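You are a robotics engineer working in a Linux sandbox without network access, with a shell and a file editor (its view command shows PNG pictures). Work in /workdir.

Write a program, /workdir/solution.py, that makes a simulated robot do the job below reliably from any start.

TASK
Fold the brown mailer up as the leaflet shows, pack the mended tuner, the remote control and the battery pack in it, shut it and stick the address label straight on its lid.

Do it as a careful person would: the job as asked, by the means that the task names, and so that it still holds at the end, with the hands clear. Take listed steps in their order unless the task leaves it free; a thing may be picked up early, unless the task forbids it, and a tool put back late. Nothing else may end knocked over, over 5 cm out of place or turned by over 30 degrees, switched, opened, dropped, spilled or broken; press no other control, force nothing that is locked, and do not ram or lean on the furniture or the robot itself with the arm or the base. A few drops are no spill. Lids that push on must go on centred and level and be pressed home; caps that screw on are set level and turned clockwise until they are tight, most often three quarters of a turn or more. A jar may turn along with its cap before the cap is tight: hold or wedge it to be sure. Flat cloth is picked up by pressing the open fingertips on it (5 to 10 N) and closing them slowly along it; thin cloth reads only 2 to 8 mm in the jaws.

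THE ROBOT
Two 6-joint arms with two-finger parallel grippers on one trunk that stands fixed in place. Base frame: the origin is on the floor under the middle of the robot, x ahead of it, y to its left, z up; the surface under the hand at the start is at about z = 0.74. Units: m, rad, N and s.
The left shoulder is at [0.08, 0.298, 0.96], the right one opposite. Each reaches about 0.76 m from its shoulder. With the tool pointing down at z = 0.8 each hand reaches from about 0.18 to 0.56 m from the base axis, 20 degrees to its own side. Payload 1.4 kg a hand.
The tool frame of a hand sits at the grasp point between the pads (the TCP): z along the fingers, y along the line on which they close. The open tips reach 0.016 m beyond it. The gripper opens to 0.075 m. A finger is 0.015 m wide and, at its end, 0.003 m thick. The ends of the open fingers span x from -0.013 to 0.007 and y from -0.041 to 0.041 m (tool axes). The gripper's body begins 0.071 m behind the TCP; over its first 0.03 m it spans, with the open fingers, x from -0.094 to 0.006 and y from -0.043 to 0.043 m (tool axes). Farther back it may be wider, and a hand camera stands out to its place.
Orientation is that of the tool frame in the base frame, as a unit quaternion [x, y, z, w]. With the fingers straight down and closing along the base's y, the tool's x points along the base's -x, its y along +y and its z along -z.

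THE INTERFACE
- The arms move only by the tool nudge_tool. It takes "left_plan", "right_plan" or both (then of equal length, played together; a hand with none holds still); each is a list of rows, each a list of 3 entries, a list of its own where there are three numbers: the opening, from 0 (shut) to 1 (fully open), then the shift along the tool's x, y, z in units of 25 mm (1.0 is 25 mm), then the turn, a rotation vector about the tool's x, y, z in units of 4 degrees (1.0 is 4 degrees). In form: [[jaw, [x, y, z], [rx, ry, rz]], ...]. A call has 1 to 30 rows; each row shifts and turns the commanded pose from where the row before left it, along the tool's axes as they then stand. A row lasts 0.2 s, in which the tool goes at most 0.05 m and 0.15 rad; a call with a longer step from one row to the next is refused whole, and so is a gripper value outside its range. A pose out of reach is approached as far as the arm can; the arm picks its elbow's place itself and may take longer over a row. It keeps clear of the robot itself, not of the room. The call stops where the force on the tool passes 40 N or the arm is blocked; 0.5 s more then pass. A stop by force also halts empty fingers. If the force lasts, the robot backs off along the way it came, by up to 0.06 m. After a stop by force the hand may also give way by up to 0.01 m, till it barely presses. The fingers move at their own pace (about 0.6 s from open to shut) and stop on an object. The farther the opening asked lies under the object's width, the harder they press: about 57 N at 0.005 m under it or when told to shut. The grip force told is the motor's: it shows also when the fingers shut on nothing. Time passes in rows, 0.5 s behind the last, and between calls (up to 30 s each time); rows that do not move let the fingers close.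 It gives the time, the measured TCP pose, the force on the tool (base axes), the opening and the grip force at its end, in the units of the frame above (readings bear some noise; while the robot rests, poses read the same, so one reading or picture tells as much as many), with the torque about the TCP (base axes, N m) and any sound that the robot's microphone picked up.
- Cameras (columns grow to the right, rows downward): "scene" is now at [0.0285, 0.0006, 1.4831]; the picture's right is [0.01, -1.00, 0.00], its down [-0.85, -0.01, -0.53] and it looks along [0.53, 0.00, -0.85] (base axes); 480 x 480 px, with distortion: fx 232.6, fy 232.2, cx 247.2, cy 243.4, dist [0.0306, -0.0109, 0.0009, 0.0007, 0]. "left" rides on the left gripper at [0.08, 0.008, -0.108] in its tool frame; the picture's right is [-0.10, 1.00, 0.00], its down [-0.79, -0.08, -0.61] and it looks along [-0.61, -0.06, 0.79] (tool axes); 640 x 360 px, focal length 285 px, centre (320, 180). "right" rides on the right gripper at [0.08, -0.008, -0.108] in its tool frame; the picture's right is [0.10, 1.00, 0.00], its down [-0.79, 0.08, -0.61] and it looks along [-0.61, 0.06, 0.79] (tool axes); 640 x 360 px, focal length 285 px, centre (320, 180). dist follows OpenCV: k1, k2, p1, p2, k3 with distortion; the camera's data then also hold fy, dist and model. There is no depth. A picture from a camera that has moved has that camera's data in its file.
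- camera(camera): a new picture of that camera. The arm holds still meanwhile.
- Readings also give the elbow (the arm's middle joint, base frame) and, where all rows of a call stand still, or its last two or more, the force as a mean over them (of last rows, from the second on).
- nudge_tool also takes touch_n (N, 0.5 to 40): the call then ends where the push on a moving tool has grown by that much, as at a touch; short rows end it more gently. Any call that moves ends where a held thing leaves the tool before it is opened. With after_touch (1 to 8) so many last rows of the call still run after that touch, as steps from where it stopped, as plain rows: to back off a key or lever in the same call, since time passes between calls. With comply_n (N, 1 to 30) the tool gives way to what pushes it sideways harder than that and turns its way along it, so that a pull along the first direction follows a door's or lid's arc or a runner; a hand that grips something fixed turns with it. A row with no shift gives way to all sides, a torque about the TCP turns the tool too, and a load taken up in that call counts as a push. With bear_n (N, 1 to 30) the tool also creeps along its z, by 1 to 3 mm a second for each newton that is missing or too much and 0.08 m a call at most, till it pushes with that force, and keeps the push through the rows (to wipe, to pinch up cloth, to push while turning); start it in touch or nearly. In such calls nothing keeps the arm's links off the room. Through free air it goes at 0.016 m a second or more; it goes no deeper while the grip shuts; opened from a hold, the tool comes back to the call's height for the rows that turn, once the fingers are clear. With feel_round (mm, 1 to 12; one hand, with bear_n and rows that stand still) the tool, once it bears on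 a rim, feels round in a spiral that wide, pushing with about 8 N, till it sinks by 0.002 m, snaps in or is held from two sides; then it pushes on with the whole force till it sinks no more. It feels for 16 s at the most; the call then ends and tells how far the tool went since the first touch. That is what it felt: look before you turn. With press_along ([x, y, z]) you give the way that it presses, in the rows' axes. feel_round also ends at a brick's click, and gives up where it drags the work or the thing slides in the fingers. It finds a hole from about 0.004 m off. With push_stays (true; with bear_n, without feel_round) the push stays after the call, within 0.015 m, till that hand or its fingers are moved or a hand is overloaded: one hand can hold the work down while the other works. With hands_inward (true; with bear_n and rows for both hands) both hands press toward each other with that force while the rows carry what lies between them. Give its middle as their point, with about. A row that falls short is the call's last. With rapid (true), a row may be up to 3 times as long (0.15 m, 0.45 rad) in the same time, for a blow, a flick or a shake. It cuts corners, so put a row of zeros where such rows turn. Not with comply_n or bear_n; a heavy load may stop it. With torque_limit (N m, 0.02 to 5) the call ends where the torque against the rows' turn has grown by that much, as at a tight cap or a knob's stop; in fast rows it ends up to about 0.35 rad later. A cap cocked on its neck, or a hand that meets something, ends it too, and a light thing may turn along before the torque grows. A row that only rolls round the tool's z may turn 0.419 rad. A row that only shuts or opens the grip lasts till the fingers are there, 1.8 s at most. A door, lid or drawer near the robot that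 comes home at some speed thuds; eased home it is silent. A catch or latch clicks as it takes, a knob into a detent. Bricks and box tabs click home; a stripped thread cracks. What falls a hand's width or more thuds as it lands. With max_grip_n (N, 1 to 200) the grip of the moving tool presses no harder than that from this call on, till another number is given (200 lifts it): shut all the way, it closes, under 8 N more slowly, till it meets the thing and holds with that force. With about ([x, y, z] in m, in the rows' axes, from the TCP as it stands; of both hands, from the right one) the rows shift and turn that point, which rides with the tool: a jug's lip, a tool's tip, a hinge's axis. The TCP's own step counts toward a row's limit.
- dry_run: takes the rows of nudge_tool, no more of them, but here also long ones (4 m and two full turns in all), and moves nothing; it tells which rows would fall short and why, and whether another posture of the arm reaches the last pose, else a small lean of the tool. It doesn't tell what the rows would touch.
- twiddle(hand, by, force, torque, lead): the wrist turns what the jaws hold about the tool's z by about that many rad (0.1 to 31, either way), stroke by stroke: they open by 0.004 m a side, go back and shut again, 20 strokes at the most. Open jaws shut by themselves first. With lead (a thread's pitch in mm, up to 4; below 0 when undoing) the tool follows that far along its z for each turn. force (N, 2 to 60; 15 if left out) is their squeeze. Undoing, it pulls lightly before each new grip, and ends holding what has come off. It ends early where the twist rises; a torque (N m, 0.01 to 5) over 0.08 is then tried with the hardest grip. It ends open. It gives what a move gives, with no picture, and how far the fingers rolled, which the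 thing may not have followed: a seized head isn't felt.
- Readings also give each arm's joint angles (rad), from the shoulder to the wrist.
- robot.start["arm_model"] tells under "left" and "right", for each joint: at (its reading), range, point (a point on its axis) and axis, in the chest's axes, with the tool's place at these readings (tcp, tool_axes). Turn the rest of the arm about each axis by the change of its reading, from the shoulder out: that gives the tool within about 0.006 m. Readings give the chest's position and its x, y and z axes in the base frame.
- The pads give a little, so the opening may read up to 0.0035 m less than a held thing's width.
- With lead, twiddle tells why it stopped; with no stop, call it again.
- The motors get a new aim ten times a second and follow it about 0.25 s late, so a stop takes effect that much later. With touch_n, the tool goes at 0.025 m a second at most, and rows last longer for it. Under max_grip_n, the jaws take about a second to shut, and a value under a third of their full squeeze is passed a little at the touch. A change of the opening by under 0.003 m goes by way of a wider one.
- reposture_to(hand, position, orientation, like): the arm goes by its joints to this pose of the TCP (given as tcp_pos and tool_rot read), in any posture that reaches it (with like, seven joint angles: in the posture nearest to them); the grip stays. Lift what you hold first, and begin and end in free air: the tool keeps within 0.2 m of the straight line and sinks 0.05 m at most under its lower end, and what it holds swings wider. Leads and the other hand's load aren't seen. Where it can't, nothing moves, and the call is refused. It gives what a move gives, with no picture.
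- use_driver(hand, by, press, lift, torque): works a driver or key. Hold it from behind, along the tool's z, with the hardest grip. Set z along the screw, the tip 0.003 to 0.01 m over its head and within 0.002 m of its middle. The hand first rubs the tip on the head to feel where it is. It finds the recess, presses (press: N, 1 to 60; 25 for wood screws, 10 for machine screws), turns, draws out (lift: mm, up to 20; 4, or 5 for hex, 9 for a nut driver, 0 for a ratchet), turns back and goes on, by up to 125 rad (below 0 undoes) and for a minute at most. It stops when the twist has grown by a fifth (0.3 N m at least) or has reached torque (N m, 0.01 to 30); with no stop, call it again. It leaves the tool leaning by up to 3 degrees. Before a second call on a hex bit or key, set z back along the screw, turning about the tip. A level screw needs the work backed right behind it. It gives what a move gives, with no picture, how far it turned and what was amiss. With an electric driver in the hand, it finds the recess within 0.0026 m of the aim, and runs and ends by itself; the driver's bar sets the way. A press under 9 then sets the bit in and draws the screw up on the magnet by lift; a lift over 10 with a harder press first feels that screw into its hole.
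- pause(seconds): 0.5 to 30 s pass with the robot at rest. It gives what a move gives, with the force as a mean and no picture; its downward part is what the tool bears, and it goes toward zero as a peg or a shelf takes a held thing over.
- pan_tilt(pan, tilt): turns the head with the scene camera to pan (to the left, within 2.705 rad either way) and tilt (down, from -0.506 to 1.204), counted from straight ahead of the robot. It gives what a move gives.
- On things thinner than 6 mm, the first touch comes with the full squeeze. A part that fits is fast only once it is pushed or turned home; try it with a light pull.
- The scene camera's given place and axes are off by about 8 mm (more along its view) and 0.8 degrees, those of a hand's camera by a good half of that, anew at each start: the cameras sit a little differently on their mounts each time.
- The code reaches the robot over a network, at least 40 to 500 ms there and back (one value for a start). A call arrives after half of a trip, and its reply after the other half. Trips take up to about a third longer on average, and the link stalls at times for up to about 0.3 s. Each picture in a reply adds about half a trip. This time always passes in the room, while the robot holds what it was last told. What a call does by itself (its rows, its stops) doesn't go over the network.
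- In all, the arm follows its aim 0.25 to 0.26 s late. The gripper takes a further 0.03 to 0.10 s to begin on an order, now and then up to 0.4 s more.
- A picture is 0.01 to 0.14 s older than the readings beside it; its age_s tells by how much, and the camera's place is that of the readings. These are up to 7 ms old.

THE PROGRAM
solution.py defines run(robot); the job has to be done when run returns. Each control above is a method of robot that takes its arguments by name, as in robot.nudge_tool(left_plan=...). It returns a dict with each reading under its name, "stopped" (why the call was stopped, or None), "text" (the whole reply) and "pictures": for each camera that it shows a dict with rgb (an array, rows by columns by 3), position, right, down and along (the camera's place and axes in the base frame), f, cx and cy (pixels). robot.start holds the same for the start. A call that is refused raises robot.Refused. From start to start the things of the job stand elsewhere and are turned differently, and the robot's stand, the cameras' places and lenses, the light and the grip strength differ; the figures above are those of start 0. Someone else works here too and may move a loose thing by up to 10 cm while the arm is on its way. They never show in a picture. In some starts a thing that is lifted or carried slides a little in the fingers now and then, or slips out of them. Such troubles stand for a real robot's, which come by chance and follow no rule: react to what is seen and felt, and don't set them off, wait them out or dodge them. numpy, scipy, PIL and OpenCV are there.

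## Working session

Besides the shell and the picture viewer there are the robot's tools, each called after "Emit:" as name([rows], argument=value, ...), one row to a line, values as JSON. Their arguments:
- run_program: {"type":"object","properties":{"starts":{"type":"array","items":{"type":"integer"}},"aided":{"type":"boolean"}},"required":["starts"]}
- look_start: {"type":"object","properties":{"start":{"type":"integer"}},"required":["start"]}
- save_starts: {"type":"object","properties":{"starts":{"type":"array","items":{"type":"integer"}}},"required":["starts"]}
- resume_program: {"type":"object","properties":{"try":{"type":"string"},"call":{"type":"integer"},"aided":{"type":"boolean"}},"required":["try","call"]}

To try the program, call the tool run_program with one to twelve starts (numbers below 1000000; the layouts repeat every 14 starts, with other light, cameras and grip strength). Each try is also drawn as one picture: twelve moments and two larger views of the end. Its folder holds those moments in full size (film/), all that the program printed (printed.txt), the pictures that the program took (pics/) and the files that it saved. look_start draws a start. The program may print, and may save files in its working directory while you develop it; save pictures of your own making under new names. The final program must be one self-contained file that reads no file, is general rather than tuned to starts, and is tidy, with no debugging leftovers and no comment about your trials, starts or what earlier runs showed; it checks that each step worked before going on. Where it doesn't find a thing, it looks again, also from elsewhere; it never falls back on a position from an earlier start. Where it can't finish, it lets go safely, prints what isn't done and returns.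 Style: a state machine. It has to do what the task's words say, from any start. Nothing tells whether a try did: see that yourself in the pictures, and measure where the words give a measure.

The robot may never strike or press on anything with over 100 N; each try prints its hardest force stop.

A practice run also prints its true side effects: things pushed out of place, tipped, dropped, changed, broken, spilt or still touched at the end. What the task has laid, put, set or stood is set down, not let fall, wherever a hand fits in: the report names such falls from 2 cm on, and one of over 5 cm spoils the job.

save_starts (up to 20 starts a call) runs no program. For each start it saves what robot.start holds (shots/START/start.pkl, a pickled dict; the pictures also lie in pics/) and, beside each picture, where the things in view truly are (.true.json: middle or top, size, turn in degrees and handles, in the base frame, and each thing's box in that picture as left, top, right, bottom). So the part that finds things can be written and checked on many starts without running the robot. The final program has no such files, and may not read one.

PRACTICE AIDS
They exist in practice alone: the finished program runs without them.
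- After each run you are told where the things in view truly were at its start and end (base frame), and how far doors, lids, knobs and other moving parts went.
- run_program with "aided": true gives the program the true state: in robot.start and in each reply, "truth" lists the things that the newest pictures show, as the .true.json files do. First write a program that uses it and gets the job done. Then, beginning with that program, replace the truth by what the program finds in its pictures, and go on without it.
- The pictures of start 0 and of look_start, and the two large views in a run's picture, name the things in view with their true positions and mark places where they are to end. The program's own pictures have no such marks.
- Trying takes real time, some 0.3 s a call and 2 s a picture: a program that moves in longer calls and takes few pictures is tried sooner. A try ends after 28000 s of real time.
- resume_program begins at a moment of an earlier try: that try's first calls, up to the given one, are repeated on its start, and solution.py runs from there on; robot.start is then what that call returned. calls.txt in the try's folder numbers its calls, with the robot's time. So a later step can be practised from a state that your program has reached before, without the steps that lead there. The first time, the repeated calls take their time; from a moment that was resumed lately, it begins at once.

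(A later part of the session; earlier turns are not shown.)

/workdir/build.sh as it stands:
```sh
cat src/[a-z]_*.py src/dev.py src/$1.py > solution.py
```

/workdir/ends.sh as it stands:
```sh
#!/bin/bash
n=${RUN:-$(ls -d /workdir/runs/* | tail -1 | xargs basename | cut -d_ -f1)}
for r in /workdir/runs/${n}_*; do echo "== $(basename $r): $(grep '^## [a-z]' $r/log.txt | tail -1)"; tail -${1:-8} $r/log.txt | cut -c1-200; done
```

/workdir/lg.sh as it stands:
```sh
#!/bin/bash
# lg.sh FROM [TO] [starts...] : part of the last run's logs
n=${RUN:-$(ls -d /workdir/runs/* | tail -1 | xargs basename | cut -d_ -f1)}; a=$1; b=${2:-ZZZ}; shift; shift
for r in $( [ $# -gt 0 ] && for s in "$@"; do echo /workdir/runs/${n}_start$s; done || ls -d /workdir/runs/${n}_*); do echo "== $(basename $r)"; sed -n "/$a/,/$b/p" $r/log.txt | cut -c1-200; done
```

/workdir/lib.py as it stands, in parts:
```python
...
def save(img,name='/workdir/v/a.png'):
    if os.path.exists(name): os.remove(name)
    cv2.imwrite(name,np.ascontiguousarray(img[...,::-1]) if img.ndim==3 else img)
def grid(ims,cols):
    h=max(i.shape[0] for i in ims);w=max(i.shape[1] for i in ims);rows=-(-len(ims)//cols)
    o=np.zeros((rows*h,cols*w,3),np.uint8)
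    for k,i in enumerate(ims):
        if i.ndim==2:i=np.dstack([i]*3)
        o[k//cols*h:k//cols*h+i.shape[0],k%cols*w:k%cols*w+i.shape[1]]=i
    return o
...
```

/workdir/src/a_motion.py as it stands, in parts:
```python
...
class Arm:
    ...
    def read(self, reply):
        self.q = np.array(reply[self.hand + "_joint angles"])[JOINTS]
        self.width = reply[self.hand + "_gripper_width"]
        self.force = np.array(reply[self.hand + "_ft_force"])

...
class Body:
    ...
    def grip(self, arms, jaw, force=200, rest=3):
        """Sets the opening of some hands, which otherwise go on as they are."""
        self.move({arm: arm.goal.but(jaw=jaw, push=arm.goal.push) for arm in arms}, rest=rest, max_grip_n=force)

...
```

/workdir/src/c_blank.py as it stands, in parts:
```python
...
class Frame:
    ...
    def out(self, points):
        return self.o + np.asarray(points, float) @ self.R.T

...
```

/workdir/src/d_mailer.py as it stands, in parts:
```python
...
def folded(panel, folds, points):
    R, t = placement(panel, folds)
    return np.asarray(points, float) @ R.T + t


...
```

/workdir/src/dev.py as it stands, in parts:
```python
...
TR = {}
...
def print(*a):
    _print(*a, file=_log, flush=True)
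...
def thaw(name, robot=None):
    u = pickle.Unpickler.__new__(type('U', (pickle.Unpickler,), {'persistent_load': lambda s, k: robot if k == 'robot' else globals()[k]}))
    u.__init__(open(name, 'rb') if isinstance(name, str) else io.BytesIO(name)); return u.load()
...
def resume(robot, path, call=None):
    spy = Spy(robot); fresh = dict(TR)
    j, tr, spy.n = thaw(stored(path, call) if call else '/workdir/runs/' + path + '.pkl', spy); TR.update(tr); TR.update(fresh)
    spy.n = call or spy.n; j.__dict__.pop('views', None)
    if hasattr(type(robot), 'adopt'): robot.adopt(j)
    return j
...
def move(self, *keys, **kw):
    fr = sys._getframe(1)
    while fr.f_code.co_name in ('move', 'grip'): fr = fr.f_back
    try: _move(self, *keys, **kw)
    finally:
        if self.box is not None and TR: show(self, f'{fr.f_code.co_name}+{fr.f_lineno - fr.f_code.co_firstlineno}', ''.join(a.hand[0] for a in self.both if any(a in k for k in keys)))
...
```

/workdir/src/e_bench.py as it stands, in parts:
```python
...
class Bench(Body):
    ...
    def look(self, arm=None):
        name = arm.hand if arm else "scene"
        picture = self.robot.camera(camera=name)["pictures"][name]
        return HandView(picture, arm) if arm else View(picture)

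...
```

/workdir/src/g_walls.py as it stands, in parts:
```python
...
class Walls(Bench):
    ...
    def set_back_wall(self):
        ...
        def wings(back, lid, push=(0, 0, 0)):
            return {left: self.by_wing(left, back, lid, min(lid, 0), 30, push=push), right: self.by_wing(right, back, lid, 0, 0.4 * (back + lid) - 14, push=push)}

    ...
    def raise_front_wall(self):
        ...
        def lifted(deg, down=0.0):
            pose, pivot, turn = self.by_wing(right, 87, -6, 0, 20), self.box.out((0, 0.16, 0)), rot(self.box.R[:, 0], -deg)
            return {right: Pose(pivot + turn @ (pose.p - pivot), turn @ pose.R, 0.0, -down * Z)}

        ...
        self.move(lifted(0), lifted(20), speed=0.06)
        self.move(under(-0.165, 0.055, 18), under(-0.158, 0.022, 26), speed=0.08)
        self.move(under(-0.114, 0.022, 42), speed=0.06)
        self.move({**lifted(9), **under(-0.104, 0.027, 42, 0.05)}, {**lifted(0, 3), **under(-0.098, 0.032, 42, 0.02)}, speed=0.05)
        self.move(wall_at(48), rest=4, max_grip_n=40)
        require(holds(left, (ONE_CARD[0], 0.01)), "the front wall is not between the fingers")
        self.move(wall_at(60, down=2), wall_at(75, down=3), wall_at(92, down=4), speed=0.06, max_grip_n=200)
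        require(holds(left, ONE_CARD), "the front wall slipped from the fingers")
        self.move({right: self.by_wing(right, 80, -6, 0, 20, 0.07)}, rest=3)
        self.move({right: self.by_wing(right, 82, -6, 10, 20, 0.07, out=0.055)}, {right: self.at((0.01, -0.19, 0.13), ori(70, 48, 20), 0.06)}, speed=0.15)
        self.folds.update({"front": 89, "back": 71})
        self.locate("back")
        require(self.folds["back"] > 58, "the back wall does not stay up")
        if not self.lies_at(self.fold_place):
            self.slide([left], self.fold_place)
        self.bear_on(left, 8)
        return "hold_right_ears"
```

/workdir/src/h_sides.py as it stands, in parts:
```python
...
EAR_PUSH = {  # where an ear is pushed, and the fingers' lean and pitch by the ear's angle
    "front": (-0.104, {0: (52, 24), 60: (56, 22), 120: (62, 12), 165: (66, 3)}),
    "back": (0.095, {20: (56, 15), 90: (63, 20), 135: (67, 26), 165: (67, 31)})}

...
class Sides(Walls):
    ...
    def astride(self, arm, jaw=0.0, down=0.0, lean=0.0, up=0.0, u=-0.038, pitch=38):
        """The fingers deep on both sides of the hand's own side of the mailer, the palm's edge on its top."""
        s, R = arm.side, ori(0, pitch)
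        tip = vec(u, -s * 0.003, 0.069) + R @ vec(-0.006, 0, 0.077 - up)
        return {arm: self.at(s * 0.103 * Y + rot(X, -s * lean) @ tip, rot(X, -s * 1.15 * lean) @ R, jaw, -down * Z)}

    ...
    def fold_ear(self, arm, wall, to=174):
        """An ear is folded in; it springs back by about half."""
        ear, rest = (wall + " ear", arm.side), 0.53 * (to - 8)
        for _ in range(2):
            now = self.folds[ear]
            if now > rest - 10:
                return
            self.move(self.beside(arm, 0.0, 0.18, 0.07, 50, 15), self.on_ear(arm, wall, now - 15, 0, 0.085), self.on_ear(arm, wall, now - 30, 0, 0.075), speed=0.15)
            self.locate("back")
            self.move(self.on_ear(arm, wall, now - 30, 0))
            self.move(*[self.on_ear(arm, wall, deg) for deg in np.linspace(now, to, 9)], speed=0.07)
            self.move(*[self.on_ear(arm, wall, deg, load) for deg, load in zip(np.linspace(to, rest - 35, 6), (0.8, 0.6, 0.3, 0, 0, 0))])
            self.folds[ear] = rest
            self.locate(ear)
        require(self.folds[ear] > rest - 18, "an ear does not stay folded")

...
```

```bash
cd /workdir && python3 - <<'E'
s=open('src/g_walls.py').read()
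s=s.replace("0.4 * (back + lid) - 14","max(24, 0.29 * (back + lid))").replace("87, -6, 0, 20)","87, -6, 0, 23)").replace("80, -6, 0, 20, 0.07)","80, -6, 0, 23, 0.07)").replace("-6, 10, 20, 0.07","-6, 10, 23, 0.07")
open('src/g_walls.py','w').write(s)
s=open('src/h_sides.py').read()
s=s.replace("{20: (56, 15), 90:","{-10: (46, 15), 30: (56, 15), 90:").replace("{0: (52, 24), 60:","{-10: (46, 24), 60:").replace("now - 15, 0, 0.085","now - 15, 0, 0.08")
open('src/h_sides.py','w').write(s)
E
bash build.sh exp60 && python3 mock.py 0
```

```text
time 332 calls 133
#55 set_back_wall+15 <- room 7 cam feeder r 3/3
#56 set_back_wall+17 <- room 7 cam feeder r 1/5
#60 set_back_wall+20 <- room -2 cam feeder r 19/21
#61 set_back_wall+21 <- miss left 9 [   9   33   98   54   37 -112]; room -2 cam feeder r 1/15
#62 set_back_wall+22 <- miss left 4 [  5  50  70  70  29 -92]; room 4 cam feeder r 1/10
```

Emit:
run_program(starts=[0,5,9,12], aided=true)

```text
start 0: the program ran to its end; ended at 456 s after 330 calls; force stops 0; side effects: parcel right front ear is still touched; parcel right back ear is still touched; parcel left side is still touched; parcel left roll is still touched; picture: runs/083_start0/film.png
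truly, at the start (base frame, m): brown mailer middle [0.385, 0.107, 0.741], turned -63.0 degrees; mended tuner middle [0.776, 0.331, 0.749], turned -32.0 degrees; brown mailer inside top [0.389, 0.109, 0.743], turned -63.0 degrees; remote control middle [0.377, 0.381, 0.748], turned -113.0 degrees; battery pack middle [0.595, 0.393, 0.748], turned 91.0 degrees; address label middle [0.394, -0.341, 0.815], turned -92.0 degrees; brown mailer left wall top middle [0.304, 0.268, 0.741], turned to 0.0 degrees (shut 90.0, open 0.0); brown mailer left inner wall middle [0.286, 0.303, 0.741], turned to 0.0 degrees (shut 90.0, open 0.0); brown mailer left outer wall middle [0.322, 0.232, 0.741], turned to 0.0 degrees (shut 90.0, open 0.0); brown mailer front wall middle [0.296, 0.062, 0.741], turned to 0.0 degrees (shut 90.0, open 0.0); brown mailer left front ear middle [0.239, 0.177, 0.741], turned to -0.0 degrees (shut 90.0, open 0.0); brown mailer right front ear middle [0.355, -0.052, 0.741], turned to -0.0 degrees (shut 90.0, open 0.0); brown mailer left back ear middle [0.416, 0.267, 0.741], turned to 0.0 degrees (shut 90.0, open 0.0); brown mailer right outer wall middle [0.449, -0.018, 0.741], turned to -0.0 degrees (shut 90.0, open 0.0); brown mailer right wall top middle [0.467, -0.053, 0.741], turned to 0.0 degrees (shut 90.0, open 0.0); brown mailer back wall middle [0.475, 0.153, 0.741], turned to -0.0 degrees (shut 90.0, open 0.0)
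truly, at the end (base frame, m): brown mailer middle [0.435, 0.012, 0.741], turned -94.0 degrees; mended tuner middle [0.776, 0.331, 0.749], turned -32.0 degrees; brown mailer inside top [0.439, 0.012, 0.743], turned -94.0 degrees; remote control middle [0.377, 0.381, 0.748], turned -113.0 degrees; battery pack middle [0.595, 0.393, 0.748], turned 91.0 degrees; address label middle [0.394, -0.341, 0.815], turned -92.0 degrees; brown mailer left outer wall middle [0.442, 0.115, 0.778], turned to 89.8 degrees (shut 90.0, open 0.0); brown mailer left inner wall middle [0.441, 0.108, 0.781], turned to 109.2 degrees (shut 90.0, open 0.0); brown mailer right back ear middle [0.464, -0.093, 0.777], turned to 85.1 degrees (shut 90.0, open 0.0); brown mailer left front ear middle [0.402, 0.114, 0.78], turned to 89.6 degrees (shut 90.0, open 0.0); brown mailer right outer wall middle [0.426, -0.128, 0.745], turned to 4.9 degrees (shut 90.0, open 0.0); brown mailer left wall top middle [0.441, 0.112, 0.816], turned to 69.7 degrees (shut 90.0, open 0.0); brown mailer right front ear middle [0.389, -0.089, 0.78], turned to 82.5 degrees (shut 90.0, open 0.0); brown mailer right wall top middle [0.423, -0.167, 0.748], turned to 0.5 degrees (shut 90.0, open 0.0); brown mailer right inner wall middle [0.421, -0.206, 0.752], turned to 0.2 degrees (shut 90.0, open 0.0); brown mailer front wall middle [0.367, 0.016, 0.777], turned to 83.3 degrees (shut 90.0, open 0.0)
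truly, parts that move: brown mailer left wall top turns from 90 (shut) to 0 (open) degrees: 0 at the start, -0.2 to 76.7 on the way, 69.7 at the end; brown mailer left inner wall turns from 90 (shut) to 0 (open) degrees: 0 at the start, -0.3 to 116 on the way, 109.2 at the end; brown mailer left outer wall turns from 90 (shut) to 0 (open) degrees: 0 at the start, -0.6 to 90.4 on the way, 89.8 at the end; brown mailer front wall turns from 90 (shut) to 0 (open) degrees: 0 at the start, 0 to 92.1 on the way, 83.3 at the end; brown mailer left front ear turns from 90 (shut) to 0 (open) degrees: -0 at the start, -0 to 172 on the way, 89.6 at the end; brown mailer right front ear turns from 90 (shut) to 0 (open) degrees: -0 at the start, -0 to 172 on the way, 82.5 at the end; brown mailer left back ear turns from 90 (shut) to 0 (open) degrees: 0 at the start, -5.3 to 172 on the way, 90.1 at the end; brown mailer right outer wall turns from 90 (shut) to 0 (open) degrees: -0 at the start, -0.3 to 17.6 on the way, 4.9 at the end

start 5: the program ran to its end; ended at 335 s after 240 calls; force stops 0; side effects: parcel right front ear is still touched; parcel right back ear is still touched; parcel left side is still touched; parcel left roll is still touched; picture: runs/083_start5/film.png
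truly, at the start (base frame, m): brown mailer middle [0.38, 0.066, 0.742], turned -75.0 degrees; mended tuner middle [0.548, 0.339, 0.749], turned -13.0 degrees; brown mailer inside top [0.384, 0.067, 0.743], turned -75.0 degrees; remote control middle [0.345, 0.345, 0.748], turned -88.0 degrees; battery pack middle [0.688, 0.307, 0.748], turned -116.0 degrees; address label middle [0.344, -0.385, 0.815], turned -93.0 degrees; brown mailer left inner wall middle [0.323, 0.277, 0.742], turned to -0.0 degrees (shut 90.0, open 0.0); brown mailer left wall top middle [0.334, 0.239, 0.742], turned to -0.0 degrees (shut 90.0, open 0.0); brown mailer left outer wall middle [0.344, 0.201, 0.742], turned to 0.1 degrees (shut 90.0, open 0.0); brown mailer left back ear middle [0.443, 0.216, 0.742], turned to 0.0 degrees (shut 90.0, open 0.0); brown mailer right front ear middle [0.318, -0.085, 0.742], turned to 0.0 degrees (shut 90.0, open 0.0); brown mailer front wall middle [0.283, 0.039, 0.741], turned to 0.0 degrees (shut 90.0, open 0.0); brown mailer left front ear middle [0.251, 0.164, 0.741], turned to -0.0 degrees (shut 90.0, open 0.0); brown mailer right outer wall middle [0.417, -0.07, 0.742], turned to 0.0 degrees (shut 90.0, open 0.0); brown mailer left lid wing middle [0.542, 0.233, 0.741], turned to 0.0 degrees (shut 90.0, open 0.0); brown mailer right wall top middle [0.427, -0.108, 0.742], turned to -0.0 degrees (shut 90.0, open 0.0)
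truly, at the end (base frame, m): brown mailer middle [0.435, -0.036, 0.741], turned -84.0 degrees; mended tuner middle [0.548, 0.339, 0.749], turned -13.0 degrees; brown mailer inside top [0.439, -0.036, 0.743], turned -84.0 degrees; remote control middle [0.345, 0.345, 0.748], turned -88.0 degrees; battery pack middle [0.688, 0.307, 0.748], turned -116.0 degrees; address label middle [0.344, -0.385, 0.815], turned -93.0 degrees; brown mailer left outer wall middle [0.425, 0.066, 0.778], turned to 89.9 degrees (shut 90.0, open 0.0); brown mailer left inner wall middle [0.425, 0.059, 0.781], turned to 109.2 degrees (shut 90.0, open 0.0); brown mailer left front ear middle [0.391, 0.06, 0.776], turned to 89.6 degrees (shut 90.0, open 0.0); brown mailer right front ear middle [0.41, -0.138, 0.776], turned to 92.1 degrees (shut 90.0, open 0.0); brown mailer left wall top middle [0.425, 0.063, 0.816], turned to 69.7 degrees (shut 90.0, open 0.0); brown mailer right outer wall middle [0.448, -0.176, 0.743], turned to 2.4 degrees (shut 90.0, open 0.0); brown mailer right wall top middle [0.452, -0.215, 0.745], turned to 0.1 degrees (shut 90.0, open 0.0); brown mailer front wall middle [0.372, -0.043, 0.778], turned to 91.0 degrees (shut 90.0, open 0.0); brown mailer back wall middle [0.498, -0.03, 0.778], turned to 90.7 degrees (shut 90.0, open 0.0); brown mailer right inner wall middle [0.456, -0.254, 0.746], turned to -0.0 degrees (shut 90.0, open 0.0)
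truly, parts that move: brown mailer left inner wall turns from 90 (shut) to 0 (open) degrees: -0 at the start, -0.5 to 112.9 on the way, 109.2 at the end; brown mailer left wall top turns from 90 (shut) to 0 (open) degrees: -0 at the start, -0.3 to 70 on the way, 69.7 at the end; brown mailer left outer wall turns from 90 (shut) to 0 (open) degrees: 0.1 at the start, -0 to 90.3 on the way, 89.9 at the end; brown mailer left back ear turns from 90 (shut) to 0 (open) degrees: 0 at the start, -5.4 to 170.2 on the way, 89 at the end; brown mailer right front ear turns from 90 (shut) to 0 (open) degrees: 0 at the start, 0 to 172 on the way, 92.1 at the end; brown mailer front wall turns from 90 (shut) to 0 (open) degrees: 0 at the start, 0 to 92 on the way, 91 at the end; brown mailer left front ear turns from 90 (shut) to 0 (open) degrees: -0 at the start, -0 to 172 on the way, 89.6 at the end; brown mailer right outer wall turns from 90 (shut) to 0 (open) degrees: 0 at the start, 0 to 15.1 on the way, 2.4 at the end

start 9: the program ran to its end; ended at 428 s after 304 calls; force stops 0; side effects: none; picture: runs/083_start9/film.png
truly, at the start (base frame, m): brown mailer middle [0.355, 0.123, 0.741], turned -97.0 degrees; mended tuner middle [0.639, 0.32, 0.749], turned -2.0 degrees; brown mailer inside top [0.359, 0.123, 0.743], turned -97.0 degrees; remote control middle [0.324, 0.42, 0.748], turned -74.0 degrees; battery pack middle [0.601, 0.416, 0.748], turned -97.0 degrees; address label middle [0.317, -0.223, 0.815], turned -112.0 degrees; brown mailer right front ear middle [0.24, 0.008, 0.741], turned to -0.0 degrees (shut 90.0, open 0.0); brown mailer right outer wall middle [0.337, -0.016, 0.741], turned to 0.0 degrees (shut 90.0,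 open 0.0); brown mailer left inner wall middle [0.383, 0.341, 0.741], turned to 0.0 degrees (shut 90.0, open 0.0); brown mailer right wall top middle [0.332, -0.055, 0.741], turned to 0.0 degrees (shut 90.0, open 0.0); brown mailer left wall top middle [0.378, 0.302, 0.741], turned to 0.0 degrees (shut 90.0, open 0.0); brown mailer right inner wall middle [0.327, -0.094, 0.741], turned to 0.0 degrees (shut 90.0, open 0.0); brown mailer left front ear middle [0.273, 0.264, 0.741], turned to -0.0 degrees (shut 90.0, open 0.0); brown mailer left outer wall middle [0.373, 0.262, 0.741], turned to -0.0 degrees (shut 90.0, open 0.0); brown mailer front wall middle [0.255, 0.136, 0.741], turned to 0.0 degrees (shut 90.0, open 0.0); brown mailer right back ear middle [0.437, -0.017, 0.741], turned to 0.0 degrees (shut 90.0, open 0.0)
truly, at the end (base frame, m): brown mailer middle [0.432, 0.165, 0.741], turned -86.0 degrees; mended tuner middle [0.639, 0.32, 0.749], turned -2.0 degrees; brown mailer inside top [0.436, 0.165, 0.743], turned -86.0 degrees; remote control middle [0.324, 0.42, 0.748], turned -74.0 degrees; battery pack middle [0.601, 0.416, 0.748], turned -97.0 degrees; brown mailer right wall top middle [0.439, 0.065, 0.815], turned to 82.7 degrees (shut 90.0, open 0.0); brown mailer left wall top middle [0.425, 0.265, 0.814], turned to 90.7 degrees (shut 90.0, open 0.0); brown mailer right front ear middle [0.401, 0.062, 0.779], turned to 89.5 degrees (shut 90.0, open 0.0); brown mailer right inner wall middle [0.439, 0.068, 0.779], turned to 96.7 degrees (shut 90.0, open 0.0); brown mailer right outer wall middle [0.439, 0.061, 0.778], turned to 89.6 degrees (shut 90.0, open 0.0); brown mailer left lid wing middle [0.491, 0.288, 0.877], turned to 0.2 degrees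 (shut 90.0, open 0.0); brown mailer left outer wall middle [0.425, 0.268, 0.778], turned to 89.6 degrees (shut 90.0, open 0.0); brown mailer left inner wall middle [0.425, 0.261, 0.778], turned to 88.7 degrees (shut 90.0, open 0.0); brown mailer left front ear middle [0.387, 0.262, 0.779], turned to 89.5 degrees (shut 90.0, open 0.0); brown mailer right back ear middle [0.475, 0.067, 0.778], turned to 89.6 degrees (shut 90.0, open 0.0); brown mailer right lid wing middle [0.508, 0.05, 0.877], turned to 1.0 degrees (shut 90.0, open 0.0)
truly, parts that move: brown mailer right front ear turns from 90 (shut) to 0 (open) degrees: -0 at the start, -0 to 172 on the way, 89.5 at the end; brown mailer right outer wall turns from 90 (shut) to 0 (open) degrees: 0 at the start, -0.2 to 90.4 on the way, 89.6 at the end; brown mailer left inner wall turns from 90 (shut) to 0 (open) degrees: 0 at the start, 0 to 109.4 on the way, 88.7 at the end; brown mailer right wall top turns from 90 (shut) to 0 (open) degrees: 0 at the start, 0 to 91.3 on the way, 82.7 at the end; brown mailer left wall top turns from 90 (shut) to 0 (open) degrees: 0 at the start, 0 to 99.7 on the way, 90.7 at the end; brown mailer right inner wall turns from 90 (shut) to 0 (open) degrees: 0 at the start, 0 to 108.6 on the way, 96.7 at the end; brown mailer left front ear turns from 90 (shut) to 0 (open) degrees: -0 at the start, -0 to 172 on the way, 89.5 at the end; brown mailer left outer wall turns from 90 (shut) to 0 (open) degrees: -0 at the start, -0.1 to 90.4 on the way, 89.6 at the end

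start 12: the program ran to its end; ended at 363 s after 258 calls; force stops 0; side effects: parcel right back ear is still touched; parcel right front ear is still touched; parcel left roll is still touched; picture: runs/083_start12/film.png
truly, at the start (base frame, m): brown mailer middle [0.362, -0.005, 0.741], turned -93.0 degrees; mended tuner middle [0.496, 0.295, 0.749], turned -1.0 degrees; brown mailer inside top [0.366, -0.006, 0.743], turned -93.0 degrees; remote control middle [0.332, 0.303, 0.748], turned -89.0 degrees; battery pack middle [0.663, 0.245, 0.748], turned -66.0 degrees; address label middle [0.358, -0.433, 0.815], turned -68.0 degrees; brown mailer left inner wall middle [0.374, 0.213, 0.741], turned to 0.0 degrees (shut 90.0, open 0.0); brown mailer left wall top middle [0.372, 0.174, 0.741], turned to 0.0 degrees (shut 90.0, open 0.0); brown mailer right outer wall middle [0.354, -0.145, 0.741], turned to 0.0 degrees (shut 90.0, open 0.0); brown mailer right front ear middle [0.256, -0.129, 0.741], turned to -0.0 degrees (shut 90.0, open 0.0); brown mailer left outer wall middle [0.37, 0.134, 0.741], turned to 0.0 degrees (shut 90.0, open 0.0); brown mailer right wall top middle [0.352, -0.185, 0.741], turned to 0.0 degrees (shut 90.0, open 0.0); brown mailer front wall middle [0.262, 0.0, 0.741], turned to 0.0 degrees (shut 90.0, open 0.0); brown mailer left front ear middle [0.27, 0.129, 0.741], turned to -0.0 degrees (shut 90.0, open 0.0); brown mailer right inner wall middle [0.35, -0.224, 0.741], turned to 0.0 degrees (shut 90.0, open 0.0); brown mailer right back ear middle [0.454, -0.14, 0.741], turned to 0.0 degrees (shut 90.0, open 0.0)
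truly, at the end (base frame, m): brown mailer middle [0.428, -0.043, 0.741], turned -80.0 degrees; mended tuner middle [0.496, 0.295, 0.749], turned -1.0 degrees; brown mailer inside top [0.432, -0.042, 0.743], turned -80.0 degrees; remote control middle [0.332, 0.303, 0.748], turned -89.0 degrees; battery pack middle [0.663, 0.245, 0.748], turned -66.0 degrees; address label middle [0.358, -0.433, 0.815], turned -68.0 degrees; brown mailer left outer wall middle [0.409, 0.059, 0.778], turned to 90.1 degrees (shut 90.0, open 0.0); brown mailer left inner wall middle [0.411, 0.052, 0.781], turned to 109.5 degrees (shut 90.0, open 0.0); brown mailer left front ear middle [0.374, 0.049, 0.778], turned to 90.1 degrees (shut 90.0, open 0.0); brown mailer right front ear middle [0.409, -0.147, 0.778], turned to 92.2 degrees (shut 90.0, open 0.0); brown mailer left wall top middle [0.41, 0.055, 0.816], turned to 69.4 degrees (shut 90.0, open 0.0); brown mailer right outer wall middle [0.453, -0.18, 0.744], turned to 4.5 degrees (shut 90.0, open 0.0); brown mailer right wall top middle [0.46, -0.22, 0.748], turned to 0.1 degrees (shut 90.0, open 0.0); brown mailer back wall middle [0.49, -0.031, 0.778], turned to 91.1 degrees (shut 90.0, open 0.0); brown mailer front wall middle [0.363, -0.055, 0.778], turned to 87.4 degrees (shut 90.0, open 0.0); brown mailer right inner wall middle [0.467, -0.258, 0.751], turned to 0.0 degrees (shut 90.0, open 0.0)
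truly, parts that move: brown mailer left inner wall turns from 90 (shut) to 0 (open) degrees: 0 at the start, -0.6 to 127.9 on the way, 109.5 at the end; brown mailer left wall top turns from 90 (shut) to 0 (open) degrees: 0 at the start, -0.8 to 70.6 on the way, 69.4 at the end; brown mailer right outer wall turns from 90 (shut) to 0 (open) degrees: 0 at the start, -0.1 to 17.2 on the way, 4.5 at the end; brown mailer right front ear turns from 90 (shut) to 0 (open) degrees: -0 at the start, -0 to 172 on the way, 92.2 at the end; brown mailer left outer wall turns from 90 (shut) to 0 (open) degrees: 0 at the start, -0.2 to 90.5 on the way, 90.1 at the end; brown mailer right wall top turns from 90 (shut) to 0 (open) degrees: 0 at the start, 0 to 0.2 on the way, 0.1 at the end; brown mailer front wall turns from 90 (shut) to 0 (open) degrees: 0 at the start, 0 to 92.1 on the way, 87.4 at the end; brown mailer left front ear turns from 90 (shut) to 0 (open) degrees: -0 at the start, -0 to 172 on the way, 90.1 at the end
```

```bash
cd /workdir && bash ends.sh 4
```

```text
== 083_start0: ## roll_left_side call 264 t 372
#325 latch_side+7: (435,12)y-4 lt=70 li=110 | le(-13,0,0)F(-2,0,27)w8.7
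#326 latch_side+8: (435,12)y-4  | le(-13,0,0)F(-3,1,26)w8.7
#327 latch_side+9: (435,12)y-4  | le(-14,-1,0)F(-3,-1,28)w12.6
## FAILED the side's tabs did not click home
== 083_start12: ## roll_left_side call 191 t 280
#253 latch_side+7: (428,-43)y10 lt=70 li=110 | le(-15,2,-3)F(-3,2,28)w8.6
#254 latch_side+8: (428,-43)y10  | le(-15,2,-3)F(-4,2,28)w8.6
#255 latch_side+9: (428,-43)y10  | le(-16,1,-3)F(-1,0,29)w12.8
## FAILED the side's tabs did not click home
== 083_start5: ## roll_left_side call 176 t 254
#235 latch_side+7: (435,-37)y6 li=110 | le(-15,2,0)F(-3,1,27)w8.7
#236 latch_side+8: (435,-37)y6  | le(-15,2,0)F(-4,1,27)w8.7
#237 latch_side+9: (435,-36)y6  | le(-14,0,0)F(-3,0,28)w13.6
## FAILED the side's tabs did not click home
== 083_start9: ## pack call 304 t 427
#299 let_go+2: (437,175)y1  | le(2,-2,2)F(-3,1,5)w8.6 re(5,-1,5)F(0,-1,3)w12.8
#300 let_go+3: (432,165)y4 lt=91 | le(2,-1,2)F(0,0,0) re(6,0,7)F(0,-1,0)
#301 leave_walls+2: (432,165)y4  | le(-4,0,-3)F(0,1,-2) re(0,0,-2)F(0,1,-3)
## pack call 304 t 427
```

```bash
cd /workdir && bash lg.sh "roll_side" "ZZ" 0 5 12 | grep -v "latch_side+[789]" ; bash lg.sh "## bend_wing" "## take" 0 | head -50 | cut -c1-100 | awk 'NR<14 || /##/'; grep -c "bend_wing" runs/083_start*/log.txt; bash lg.sh "hold_right_ears+5" "raise_side+16" 0
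```

```text
== 083_start0
#298 roll_side+15: (431,15)y-1 t1 lo=50 | le(6,4,3)F(-1,-2,-3)
#302 roll_side+17: (431,14)y-1 t1 F=82 lo=90 lt=63 li=12 | le(1,7,0)F(-1,2,0)
#306 roll_side+20: (431,14)y-1 lo=89 lt=77 li=46 | le(4,2,3)F(-2,2,4)
   !! stopped in row 8 (left hand): the held thing left the tool; the commanded pose is now the measured one
#308 roll_side+21: (431,14)y-1 lo=90 lt=64 li=113 | le(4,1,12)F(1,0,4)w11.2
#309 roll_side+22: (431,14)y-2 lfe=90 li=116 | le(4,0,12)F(-1,1,4)w9.0
#310 latch_side+2: (431,14)y-1 lt=63 li=115 | le(5,0,13)F(-1,0,0)w11.2
#314 latch_side+4: (431,14)y-2  | le(-8,0,-4)F(3,-2,-2)w10.9
#315 latch_side+5: (435,12)y-4 rfe=82 rbe=85 lt=69 li=110 | le(-8,-2,7)F(-4,-1,24)w10.9
## FAILED the side's tabs did not click home
== 083_start5
#209 roll_side+15: (430,-37)y7 lo=53 | le(-1,0,0)F(1,-1,-3)
#213 roll_side+17: (430,-37)y7 lo=90 lt=66 li=13 | le(2,5,-5)F(-1,2,-1)
#217 roll_side+20: (430,-37)y7 li=26 | le(0,-1,25)F(-6,8,16)
#218 roll_side+21: (430,-37)y7 lfe=90 lt=68 li=111 | le(-1,0,-1)F(2,-4,0)w11.0
#219 roll_side+22: (431,-37)y7 li=113 | le(0,0,-1)F(1,0,1)w9.0
#220 latch_side+2: (431,-37)y7  | le(1,0,-1)F(3,-3,-1)w11.0
#224 latch_side+4: (431,-36)y7 lt=66 | le(-9,-1,-6)F(2,-3,-3)w10.7
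#225 latch_side+5: (434,-36)y6 lt=69 li=110 | le(-11,-1,7)F(-6,2,20)w11.0
## FAILED the side's tabs did not click home
== 083_start12
#226 roll_side+15: (423,-44)y12 lo=54 | le(-2,0,0)F(1,-1,-2)
#230 roll_side+17: (423,-44)y12 lbe=90 lo=90 lt=26 li=47 lw=-7 | le(1,6,0)F(-1,4,0)
#234 roll_side+20: (423,-44)y12 li=96 | le(1,-2,4)F(-2,3,3)
#235 roll_side+21: (423,-44)y12 lfe=90 lt=44 li=128 | le(0,-3,9)F(-1,-3,4)w13.6
#236 roll_side+22: (423,-44)y12 lt=56 li=123 | le(-1,-1,8)F(1,0,-1)w8.6
#237 latch_side+2: (423,-44)y12 lt=54 | le(0,-2,8)F(1,-2,2)w11.4
#241 latch_side+4: (424,-43)y12 lt=55 li=122 | le(-10,-1,1)F(0,-3,0)w11.2
   !! stopped in row 10 (left hand): the held thing left the tool; the commanded pose is now the measured one
#243 latch_side+5: (427,-43)y10 rfe=92 lt=60 li=119 | le(-12,-3,7)F(-7,1,21)w10.8
## FAILED the side's tabs did not click home
== 083_start0
## bend_wing call 69 t 97
#70 bend_wing+4: (364,5)y0  | le(-1,0,-2)F(-7,1,0) re(-2,-3,-4)F(-7,-4,1)
#74 hold_down+1: (364,5)y0  | re(-3,-2,-8)F(-2,-1,0)
#75 hold_down+2: (364,5)y0  | re(-1,-1,-1)F(-1,0,2)
#76 hold_down+3: (364,5)y0  | re(-4,-3,-4)F(-4,-3,16)
#77 bend_wing+10: (364,5)y0  | le(-5,2,-5)F(-1,1,1)
#78 bend_wing+11: (364,5)y0  | le(-4,2,2)F(1,1,5)
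#79 bend_wing+12: (364,5)y0  | le(-1,-12,3)F(-4,7,-1)
#80 bend_wing+13: (364,5)y0  | le(-8,-45,-1)F(-3,2,-1)
#81 bend_wing+15: (364,5)y0  | le(-4,2,-4)F(5,-2,-1)
#85 bend_wing+10: (364,5)y0  | le(-5,2,-6)F(-1,0,2)
#86 bend_wing+11: (364,5)y0  | le(-3,1,1)F(-1,1,6)
runs/083_start0/log.txt:57
runs/083_start12/log.txt:17
runs/083_start5/log.txt:12
runs/083_start9/log.txt:12
== 083_start0
#240 hold_right_ears+5: (433,17)y-1  | re(-2,1,-3)F(-2,-2,0)
#244 hold_right_ears+7: (433,17)y-1  | re(-2,0,-5)F(0,1,1)
#245 hold_right_ears+8: (433,17)y-1 B=63 rbe=86 | re(0,-4,-2)F(-3,-3,2)w6.2
#246 hold_right_ears+9: (433,17)y-1 rfe=89 | re(-2,-4,-4)F(3,0,8)w6.2
#247 hold_right_ears+10: (432,17)y0 F=91 B=62 | le(5,0,2)F(1,0,-2)
#248 hold_right_ears+11: (432,17)y0  | le(1,1,1)F(0,-1,-2)
## square_back_wall call 248 t 355
#249 square_back_wall+7: (432,17)y0  | le(-1,1,-3)F(-5,-2,0)
#253 square_back_wall+10: (433,16)y-1 rbe=88 | le(-2,0,-4)F(-8,-2,0)
#254 square_back_wall+11: (429,18)y1 B=90 Lid=-5 rbe=83 lw=2 | le(0,1,-5)F(3,0,-1)w5.3
#258 square_back_wall+18: (429,18)y1 rbe=85 | re(-3,-2,-5)F(-1,-1,8)w6.2
#259 square_back_wall+19: (430,18)y1 t2 rbe=88 ro=2 | re(-4,-2,-5)F(-2,-2,9)w2.2
#260 square_back_wall+21: (430,18)y1 t2 lw=-1 | le(0,0,0)F(4,1,-1) re(-3,-1,-5)F(-2,-1,11)w2.2
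#261 square_back_wall+22: (430,18)y1 t2  | le(-3,0,-1)F(4,2,-1)
   (no truth for front )
## roll_left_side call 264 t 372
The hand's aim could not be set: it found no way there; nothing moved
   !! left hand out of reach, approached as far as the arm can: row 16 (row 16: the arm would meet the robot's body; short by 0.009 m and 0.035 rad)
#266 fold_ear+7: (430,18)y0 t2 rfe=88 | le(3,-2,5)F(2,1,-2)
#270 fold_ear+9: (430,18)y0 t2  | le(7,2,3)F(-1,1,3)
#271 fold_ear+10: (430,18)y0 t2 lfe=172 | le(5,6,-2)F(3,0,2)
#272 fold_ear+11: (430,18)y0 t2 lfe=91 | le(2,1,4)F(3,0,-2)
#276 fold_ear+7: (430,18)y0 t2  | le(4,5,5)F(-4,0,2)
#280 fold_ear+9: (430,18)y0 t2  | le(3,3,5)F(4,1,-2)
#281 fold_ear+10: (432,19)y0 t3 rfe=86 lbe=172 | le(8,6,3)F(-3,1,3)
#282 fold_ear+11: (432,19)y0 t3 lbe=90 | le(6,5,5)F(0,-1,-2)
#286 raise_side+8: (432,19)y0 t3  | le(1,4,5)F(-4,-1,1)
#290 raise_side+10: (432,13)y-1 t17 F=89 rbe=86 ro=18 | re(-6,-5,-8)F(5,2,3)w2.2
#291 raise_side+11: (432,13)y-1 t18  | le(1,5,3)F(0,1,3)
#292 raise_side+12: (431,15)y-1 t1 lo=34 lt=4 li=4 ro=5 | le(10,11,9)F(1,6,3) re(-6,-7,-3)F(-2,-2,15)w2.2
#296 raise_side+16: (432,14)y-2 t1 rfe=84 lo=86 lt=-0 li=-0 | le(0,2,6)F(1,2,-5)
```

```bash
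cd /workdir && cat > /tmp/t4.py <<'E'
import sys; sys.path.insert(0,'/workdir')
from lib import *
for run,a,b,sd in (('083_start5',218,237,'left'),('083_start12',240,255,'left'),('081_start9',203,212,'left'),('081_start9',270,281,'right'),('081_start6',212,223,'left'),('081_start6',279,289,'right')):
    f=open(f'/workdir/runs/{run}/cks.pkl','rb');out=[];last=None
    while f.peek(1):
        n,bb=pickle.load(f)
        if a<=n<=b:
            j,T,_=thaw(bb);o,t,i=[T[f'brown mailer {sd} {k}']['now'] for k in('outer wall','wall top','inner wall')]
            p=folded(('inner',1),{('outer',1):o,('top',1):t,('inner',1):i},(0,0.257,0.0015))
            out.append(f'{n}:t{t:.1f} v{p[1]*1e3:.1f} z{p[2]*1e3:.1f} w{j.arms[sd].width*1e3:.1f}')
    print(run,sd,' | '.join(out))
E
python3 /tmp/t4.py
```

```text
083_start5 left 218:t68.1 v95.7 z3.9 w11.0 | 219:t67.3 v96.7 z4.0 w9.0 | 220:t67.0 v95.3 z4.0 w11.0 | 224:t65.7 v95.1 z4.2 w10.7 | 225:t68.8 v95.3 z3.8 w11.0 | 226:t69.1 v96.9 z3.8 w8.7 | 227:t69.0 v96.9 z3.8 w8.7 | 228:t69.5 v92.7 z3.9 w12.8 | 229:t69.4 v96.9 z3.8 w8.7 | 230:t69.4 v96.9 z3.8 w8.7 | 231:t69.5 v92.9 z3.9 w12.5 | 232:t70.0 v96.7 z3.7 w9.3 | 233:t70.0 v96.7 z3.7 w9.3 | 234:t69.9 v90.5 z3.9 w13.9 | 235:t69.9 v96.7 z3.7 w8.7 | 236:t70.0 v96.8 z3.7 w8.7 | 237:t69.7 v95.3 z3.8 w13.6
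083_start12 left 241:t55.4 v93.9 z5.2 w11.2 | 242:t57.5 v94.8 z5.0 w11.0 | 243:t59.5 v95.0 z4.8 w10.8 | 244:t62.8 v96.8 z4.4 w9.0 | 245:t64.8 v96.7 z4.2 w9.2 | 246:t70.6 v90.4 z3.9 w14.3 | 247:t69.3 v96.9 z3.8 w8.8 | 248:t69.3 v96.9 z3.8 w8.6 | 249:t69.4 v92.5 z3.9 w12.8 | 250:t69.5 v93.1 z3.9 w12.1 | 251:t69.5 v93.3 z3.9 w11.9 | 252:t69.6 v93.3 z3.9 w13.2 | 253:t70.5 v96.8 z3.6 w8.6 | 254:t70.6 v96.8 z3.6 w8.6 | 255:t69.4 v95.3 z3.8 w12.8
081_start9 left 203:t66.6 v96.7 z4.0 w9.2 | 204:t66.7 v96.3 z4.0 w10.3 | 208:t67.0 v95.2 z4.0 w10.7 | 209:t68.7 v95.3 z3.8 w11.1 | 210:t81.1 v96.8 z2.4 w9.5 | 211:t81.1 v96.8 z2.4 w9.5 | 212:t92.0 v95.5 z1.2 w13.4
081_start9 right 270:t68.7 v96.7 z3.8 w9.2 | 271:t68.7 v94.4 z3.8 w11.3 | 275:t69.6 v89.8 z4.1 w14.3 | 276:t68.7 v93.1 z3.9 w11.5 | 277:t68.8 v94.8 z3.8 w11.1 | 278:t69.4 v94.9 z3.8 w10.9 | 279:t80.0 v96.8 z2.6 w9.2 | 280:t80.0 v96.8 z2.6 w9.2 | 281:t91.0 v95.7 z1.3 w13.2
081_start6 left 212:t72.1 v33.9 z39.4 w51.0 | 213:t70.1 v89.2 z4.0 w12.5 | 214:t75.5 v96.8 z3.0 w9.0 | 215:t76.8 v96.1 z3.0 w10.8 | 219:t82.8 v95.6 z2.3 w10.9 | 220:t84.8 v95.8 z2.0 w10.7 | 221:t85.6 v96.7 z1.9 w9.1 | 222:t85.6 v96.7 z1.9 w9.0 | 223:t89.1 v95.7 z1.6 w12.7
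081_start6 right 279:t70.6 v89.0 z3.9 w13.5 | 280:t69.1 v96.7 z3.8 w8.8 | 281:t68.7 v92.4 z3.9 w12.0 | 285:t68.7 v92.5 z3.9 w12.1 | 286:t69.3 v94.0 z3.8 w11.7 | 287:t84.5 v96.8 z2.0 w8.8 | 288:t84.5 v96.8 z2.0 w8.7 | 289:t88.4 v95.5 z1.6 w12.6
```

```bash
cd /workdir && python3 - <<'E'
from lib import *
import glob
ims=[]
for f in (sorted(glob.glob('runs/083_start5/pics/*left.png'))[-1],sorted(glob.glob('runs/083_start12/pics/*left.png'))[-1],sorted(glob.glob('runs/083_start5/pics/*left.png'))[-2],sorted(glob.glob('runs/083_start5/pics/*left.png'))[-3]):
    im=cv2.imread(f)[...,::-1][120:360,200:440];im=(255*(im/255.)**0.5).astype(np.uint8)
    ims.append(cv2.resize(im,None,fx=2,fy=2,interpolation=cv2.INTER_CUBIC))
for r in ('5','12'):
    im=cv2.imread(sorted(glob.glob(f'runs/083_start{r}/pics/*right.png'))[-1])[...,::-1][100:360,380:640];im=(255*(im/255.)**0.6).astype(np.uint8);ims.append(cv2.resize(im,(480,480),interpolation=cv2.INTER_CUBIC))
save(grid(ims,3))
E
```

```text
(no output)
```

View /workdir/v/a.png

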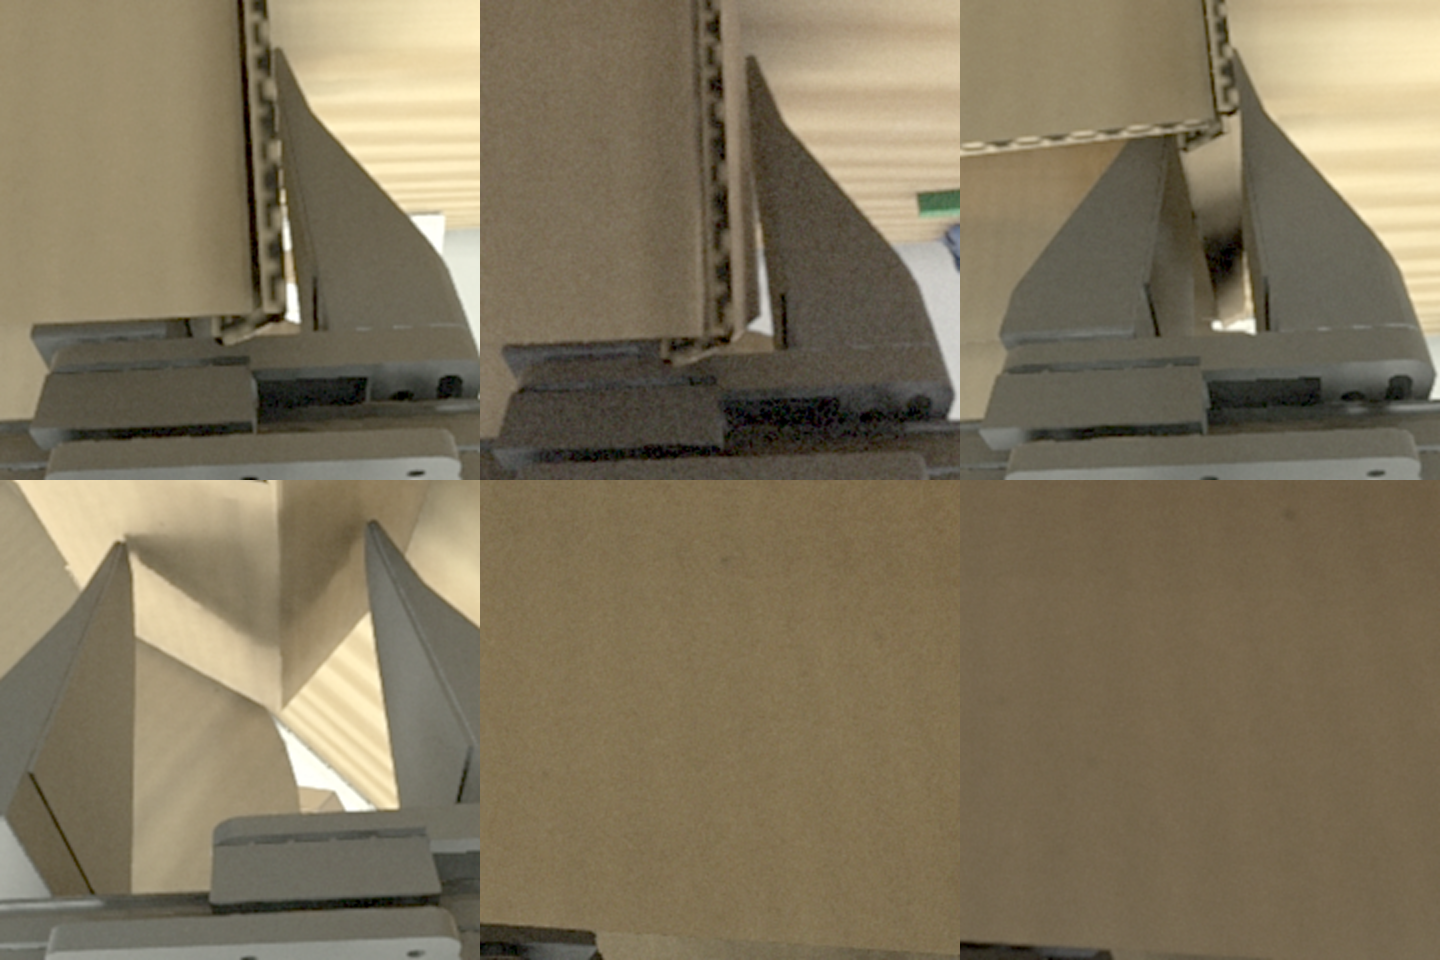

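```bash
cd /workdir && cat > src/exp61.py <<'E'
def tab(j,sd):
    j.look(j.arms[sd]);o,t,i=[TR[f'brown mailer {sd} {k}']['now'] for k in('outer wall','wall top','inner wall')]
    p=folded(('inner',1),{('outer',1):o,('top',1):t,('inner',1):i},(0,0.257,0.0015))
    print(f'      t{t:.1f} v{p[1]*1e3:.1f} z{p[2]*1e3:.1f} w{j.arms[sd].width*1e3:.1f} g{j.reply[sd+"_gripper_force"]}')
def run(robot):
    j=resume(robot,'083_start5',225);L=j.left
    for w in (0.0106,0.0102,0.0098,0.0094,0.009):
        j.grip([L],w);tab(j,'left')
        if j.clicks: break
    j.grip([L],0.013);tab(j,'left')
E
bash build.sh exp61
```

```text
(no output)
```

Emit:
resume_program(try="083_start5", call=225, aided=true)

```text
start 5: the program ran to its end; ended at 336 s after 15 calls; force stops 0; side effects: parcel right front ear is still touched; parcel right back ear is still touched; parcel left side is still touched; parcel left inner is still touched; parcel left roll is still touched; picture: runs/084_start5/film.png
truly, at the start (base frame, m): brown mailer middle [0.38, 0.066, 0.742], turned -75.0 degrees; mended tuner middle [0.548, 0.339, 0.749], turned -13.0 degrees; brown mailer inside top [0.384, 0.067, 0.743], turned -75.0 degrees; remote control middle [0.345, 0.345, 0.748], turned -88.0 degrees; battery pack middle [0.688, 0.307, 0.748], turned -116.0 degrees; address label middle [0.344, -0.385, 0.815], turned -93.0 degrees; brown mailer left inner wall middle [0.323, 0.277, 0.742], turned to -0.0 degrees (shut 90.0, open 0.0); brown mailer left wall top middle [0.334, 0.239, 0.742], turned to -0.0 degrees (shut 90.0, open 0.0); brown mailer left outer wall middle [0.344, 0.201, 0.742], turned to 0.1 degrees (shut 90.0, open 0.0); brown mailer left back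 ear middle [0.443, 0.216, 0.742], turned to 0.0 degrees (shut 90.0, open 0.0); brown mailer right front ear middle [0.318, -0.085, 0.742], turned to 0.0 degrees (shut 90.0, open 0.0); brown mailer front wall middle [0.283, 0.039, 0.741], turned to 0.0 degrees (shut 90.0, open 0.0); brown mailer left front ear middle [0.251, 0.164, 0.741], turned to -0.0 degrees (shut 90.0, open 0.0); brown mailer right outer wall middle [0.417, -0.07, 0.742], turned to 0.0 degrees (shut 90.0, open 0.0); brown mailer left lid wing middle [0.542, 0.233, 0.741], turned to 0.0 degrees (shut 90.0, open 0.0); brown mailer right wall top middle [0.427, -0.108, 0.742], turned to -0.0 degrees (shut 90.0, open 0.0)
truly, at the end (base frame, m): brown mailer middle [0.436, -0.036, 0.741], turned -84.0 degrees; mended tuner middle [0.548, 0.339, 0.749], turned -13.0 degrees; brown mailer inside top [0.44, -0.036, 0.743], turned -84.0 degrees; remote control middle [0.345, 0.345, 0.748], turned -88.0 degrees; battery pack middle [0.688, 0.307, 0.748], turned -116.0 degrees; address label middle [0.344, -0.385, 0.815], turned -93.0 degrees; brown mailer left outer wall middle [0.426, 0.066, 0.778], turned to 89.8 degrees (shut 90.0, open 0.0); brown mailer left inner wall middle [0.426, 0.058, 0.781], turned to 107.1 degrees (shut 90.0, open 0.0); brown mailer left front ear middle [0.392, 0.06, 0.776], turned to 89.6 degrees (shut 90.0, open 0.0); brown mailer right front ear middle [0.411, -0.138, 0.776], turned to 92.3 degrees (shut 90.0, open 0.0); brown mailer left wall top middle [0.426, 0.063, 0.816], turned to 69.5 degrees (shut 90.0, open 0.0); brown mailer right outer wall middle [0.449, -0.176, 0.743], turned to 2.4 degrees (shut 90.0, open 0.0); brown mailer right wall top middle [0.453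, -0.215, 0.745], turned to 0.1 degrees (shut 90.0, open 0.0); brown mailer front wall middle [0.373, -0.043, 0.778], turned to 91.1 degrees (shut 90.0, open 0.0); brown mailer back wall middle [0.499, -0.03, 0.778], turned to 90.7 degrees (shut 90.0, open 0.0); brown mailer right inner wall middle [0.457, -0.254, 0.746], turned to -0.0 degrees (shut 90.0, open 0.0)
truly, parts that move: brown mailer left inner wall turns from 90 (shut) to 0 (open) degrees: -0 at the start, -0.5 to 112.9 on the way, 107.1 at the end; brown mailer left wall top turns from 90 (shut) to 0 (open) degrees: -0 at the start, -0.3 to 69.6 on the way, 69.5 at the end; brown mailer left outer wall turns from 90 (shut) to 0 (open) degrees: 0.1 at the start, -0 to 90.3 on the way, 89.8 at the end; brown mailer left back ear turns from 90 (shut) to 0 (open) degrees: 0 at the start, -5.4 to 170.2 on the way, 89.6 at the end; brown mailer right front ear turns from 90 (shut) to 0 (open) degrees: 0 at the start, 0 to 172 on the way, 92.3 at the end; brown mailer front wall turns from 90 (shut) to 0 (open) degrees: 0 at the start, 0 to 92 on the way, 91.1 at the end; brown mailer left front ear turns from 90 (shut) to 0 (open) degrees: -0 at the start, -0 to 172 on the way, 89.6 at the end; brown mailer right outer wall turns from 90 (shut) to 0 (open) degrees: 0 at the start, 0 to 15.1 on the way, 2.4 at the end
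```

```bash
cd /workdir && bash ends.sh 20
```

```text
== 084_start5: 
#226 run+3: (434,-36)y6 F=91 lfe=90 rfe=92 lbe=90 rbe=92 lo=90 lt=69 li=110 ro=2 | le(-11,-2,6)F(-6,2,20)w11.0
      t69.2 v95.3 z3.8 w11.0 g2.1
#228 run+3: (434,-36)y6  | le(-11,-2,6)F(-5,2,21)w11.0
      t69.2 v95.3 z3.8 w11.0 g1.8
   !! stopped in row 4 (left hand): the held thing left the tool; the commanded pose is now the measured one
#231 run+3: (435,-36)y6  | le(-11,-1,6)F(-4,0,19)w9.9
      t69.0 v96.2 z3.8 w9.9 g1.5
#233 run+3: (435,-36)y6  | le(-10,-1,6)F(-4,-1,22)w9.9
      t69.6 v96.2 z3.7 w9.9 g2.0
   !! stopped in row 3 (left hand): the held thing left the tool; the commanded pose is now the measured one
   !! stopped in row 2 (left hand): the held thing left the tool; the commanded pose is now the measured one
#237 run+3: (436,-36)y6  | le(-9,-2,6)F(-6,2,19)w10.1
      t68.9 v94.8 z3.9 w10.1 g17.2
#239 run+5: (436,-36)y6 li=107 | le(-8,-3,6)F(-5,1,22)w12.8
      t69.5 v92.4 z3.9 w12.8 g1.1
```

```bash
cd /workdir && python3 - <<'E'
s=open('src/exp61.py').read()
s=s[:s.index('    for w in')]+'''    j.move(j.astride(L,0.011,12,u=-0.028))
    for f in (8,4,2,1,30,1):
        j.grip([L],0,f);tab(j,'left')
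        if j.clicks: break
    j.grip([L],0.013);tab(j,'left')
'''
open('src/exp61.py','w').write(s)
E
bash build.sh exp61
```

```text
(no output)
```

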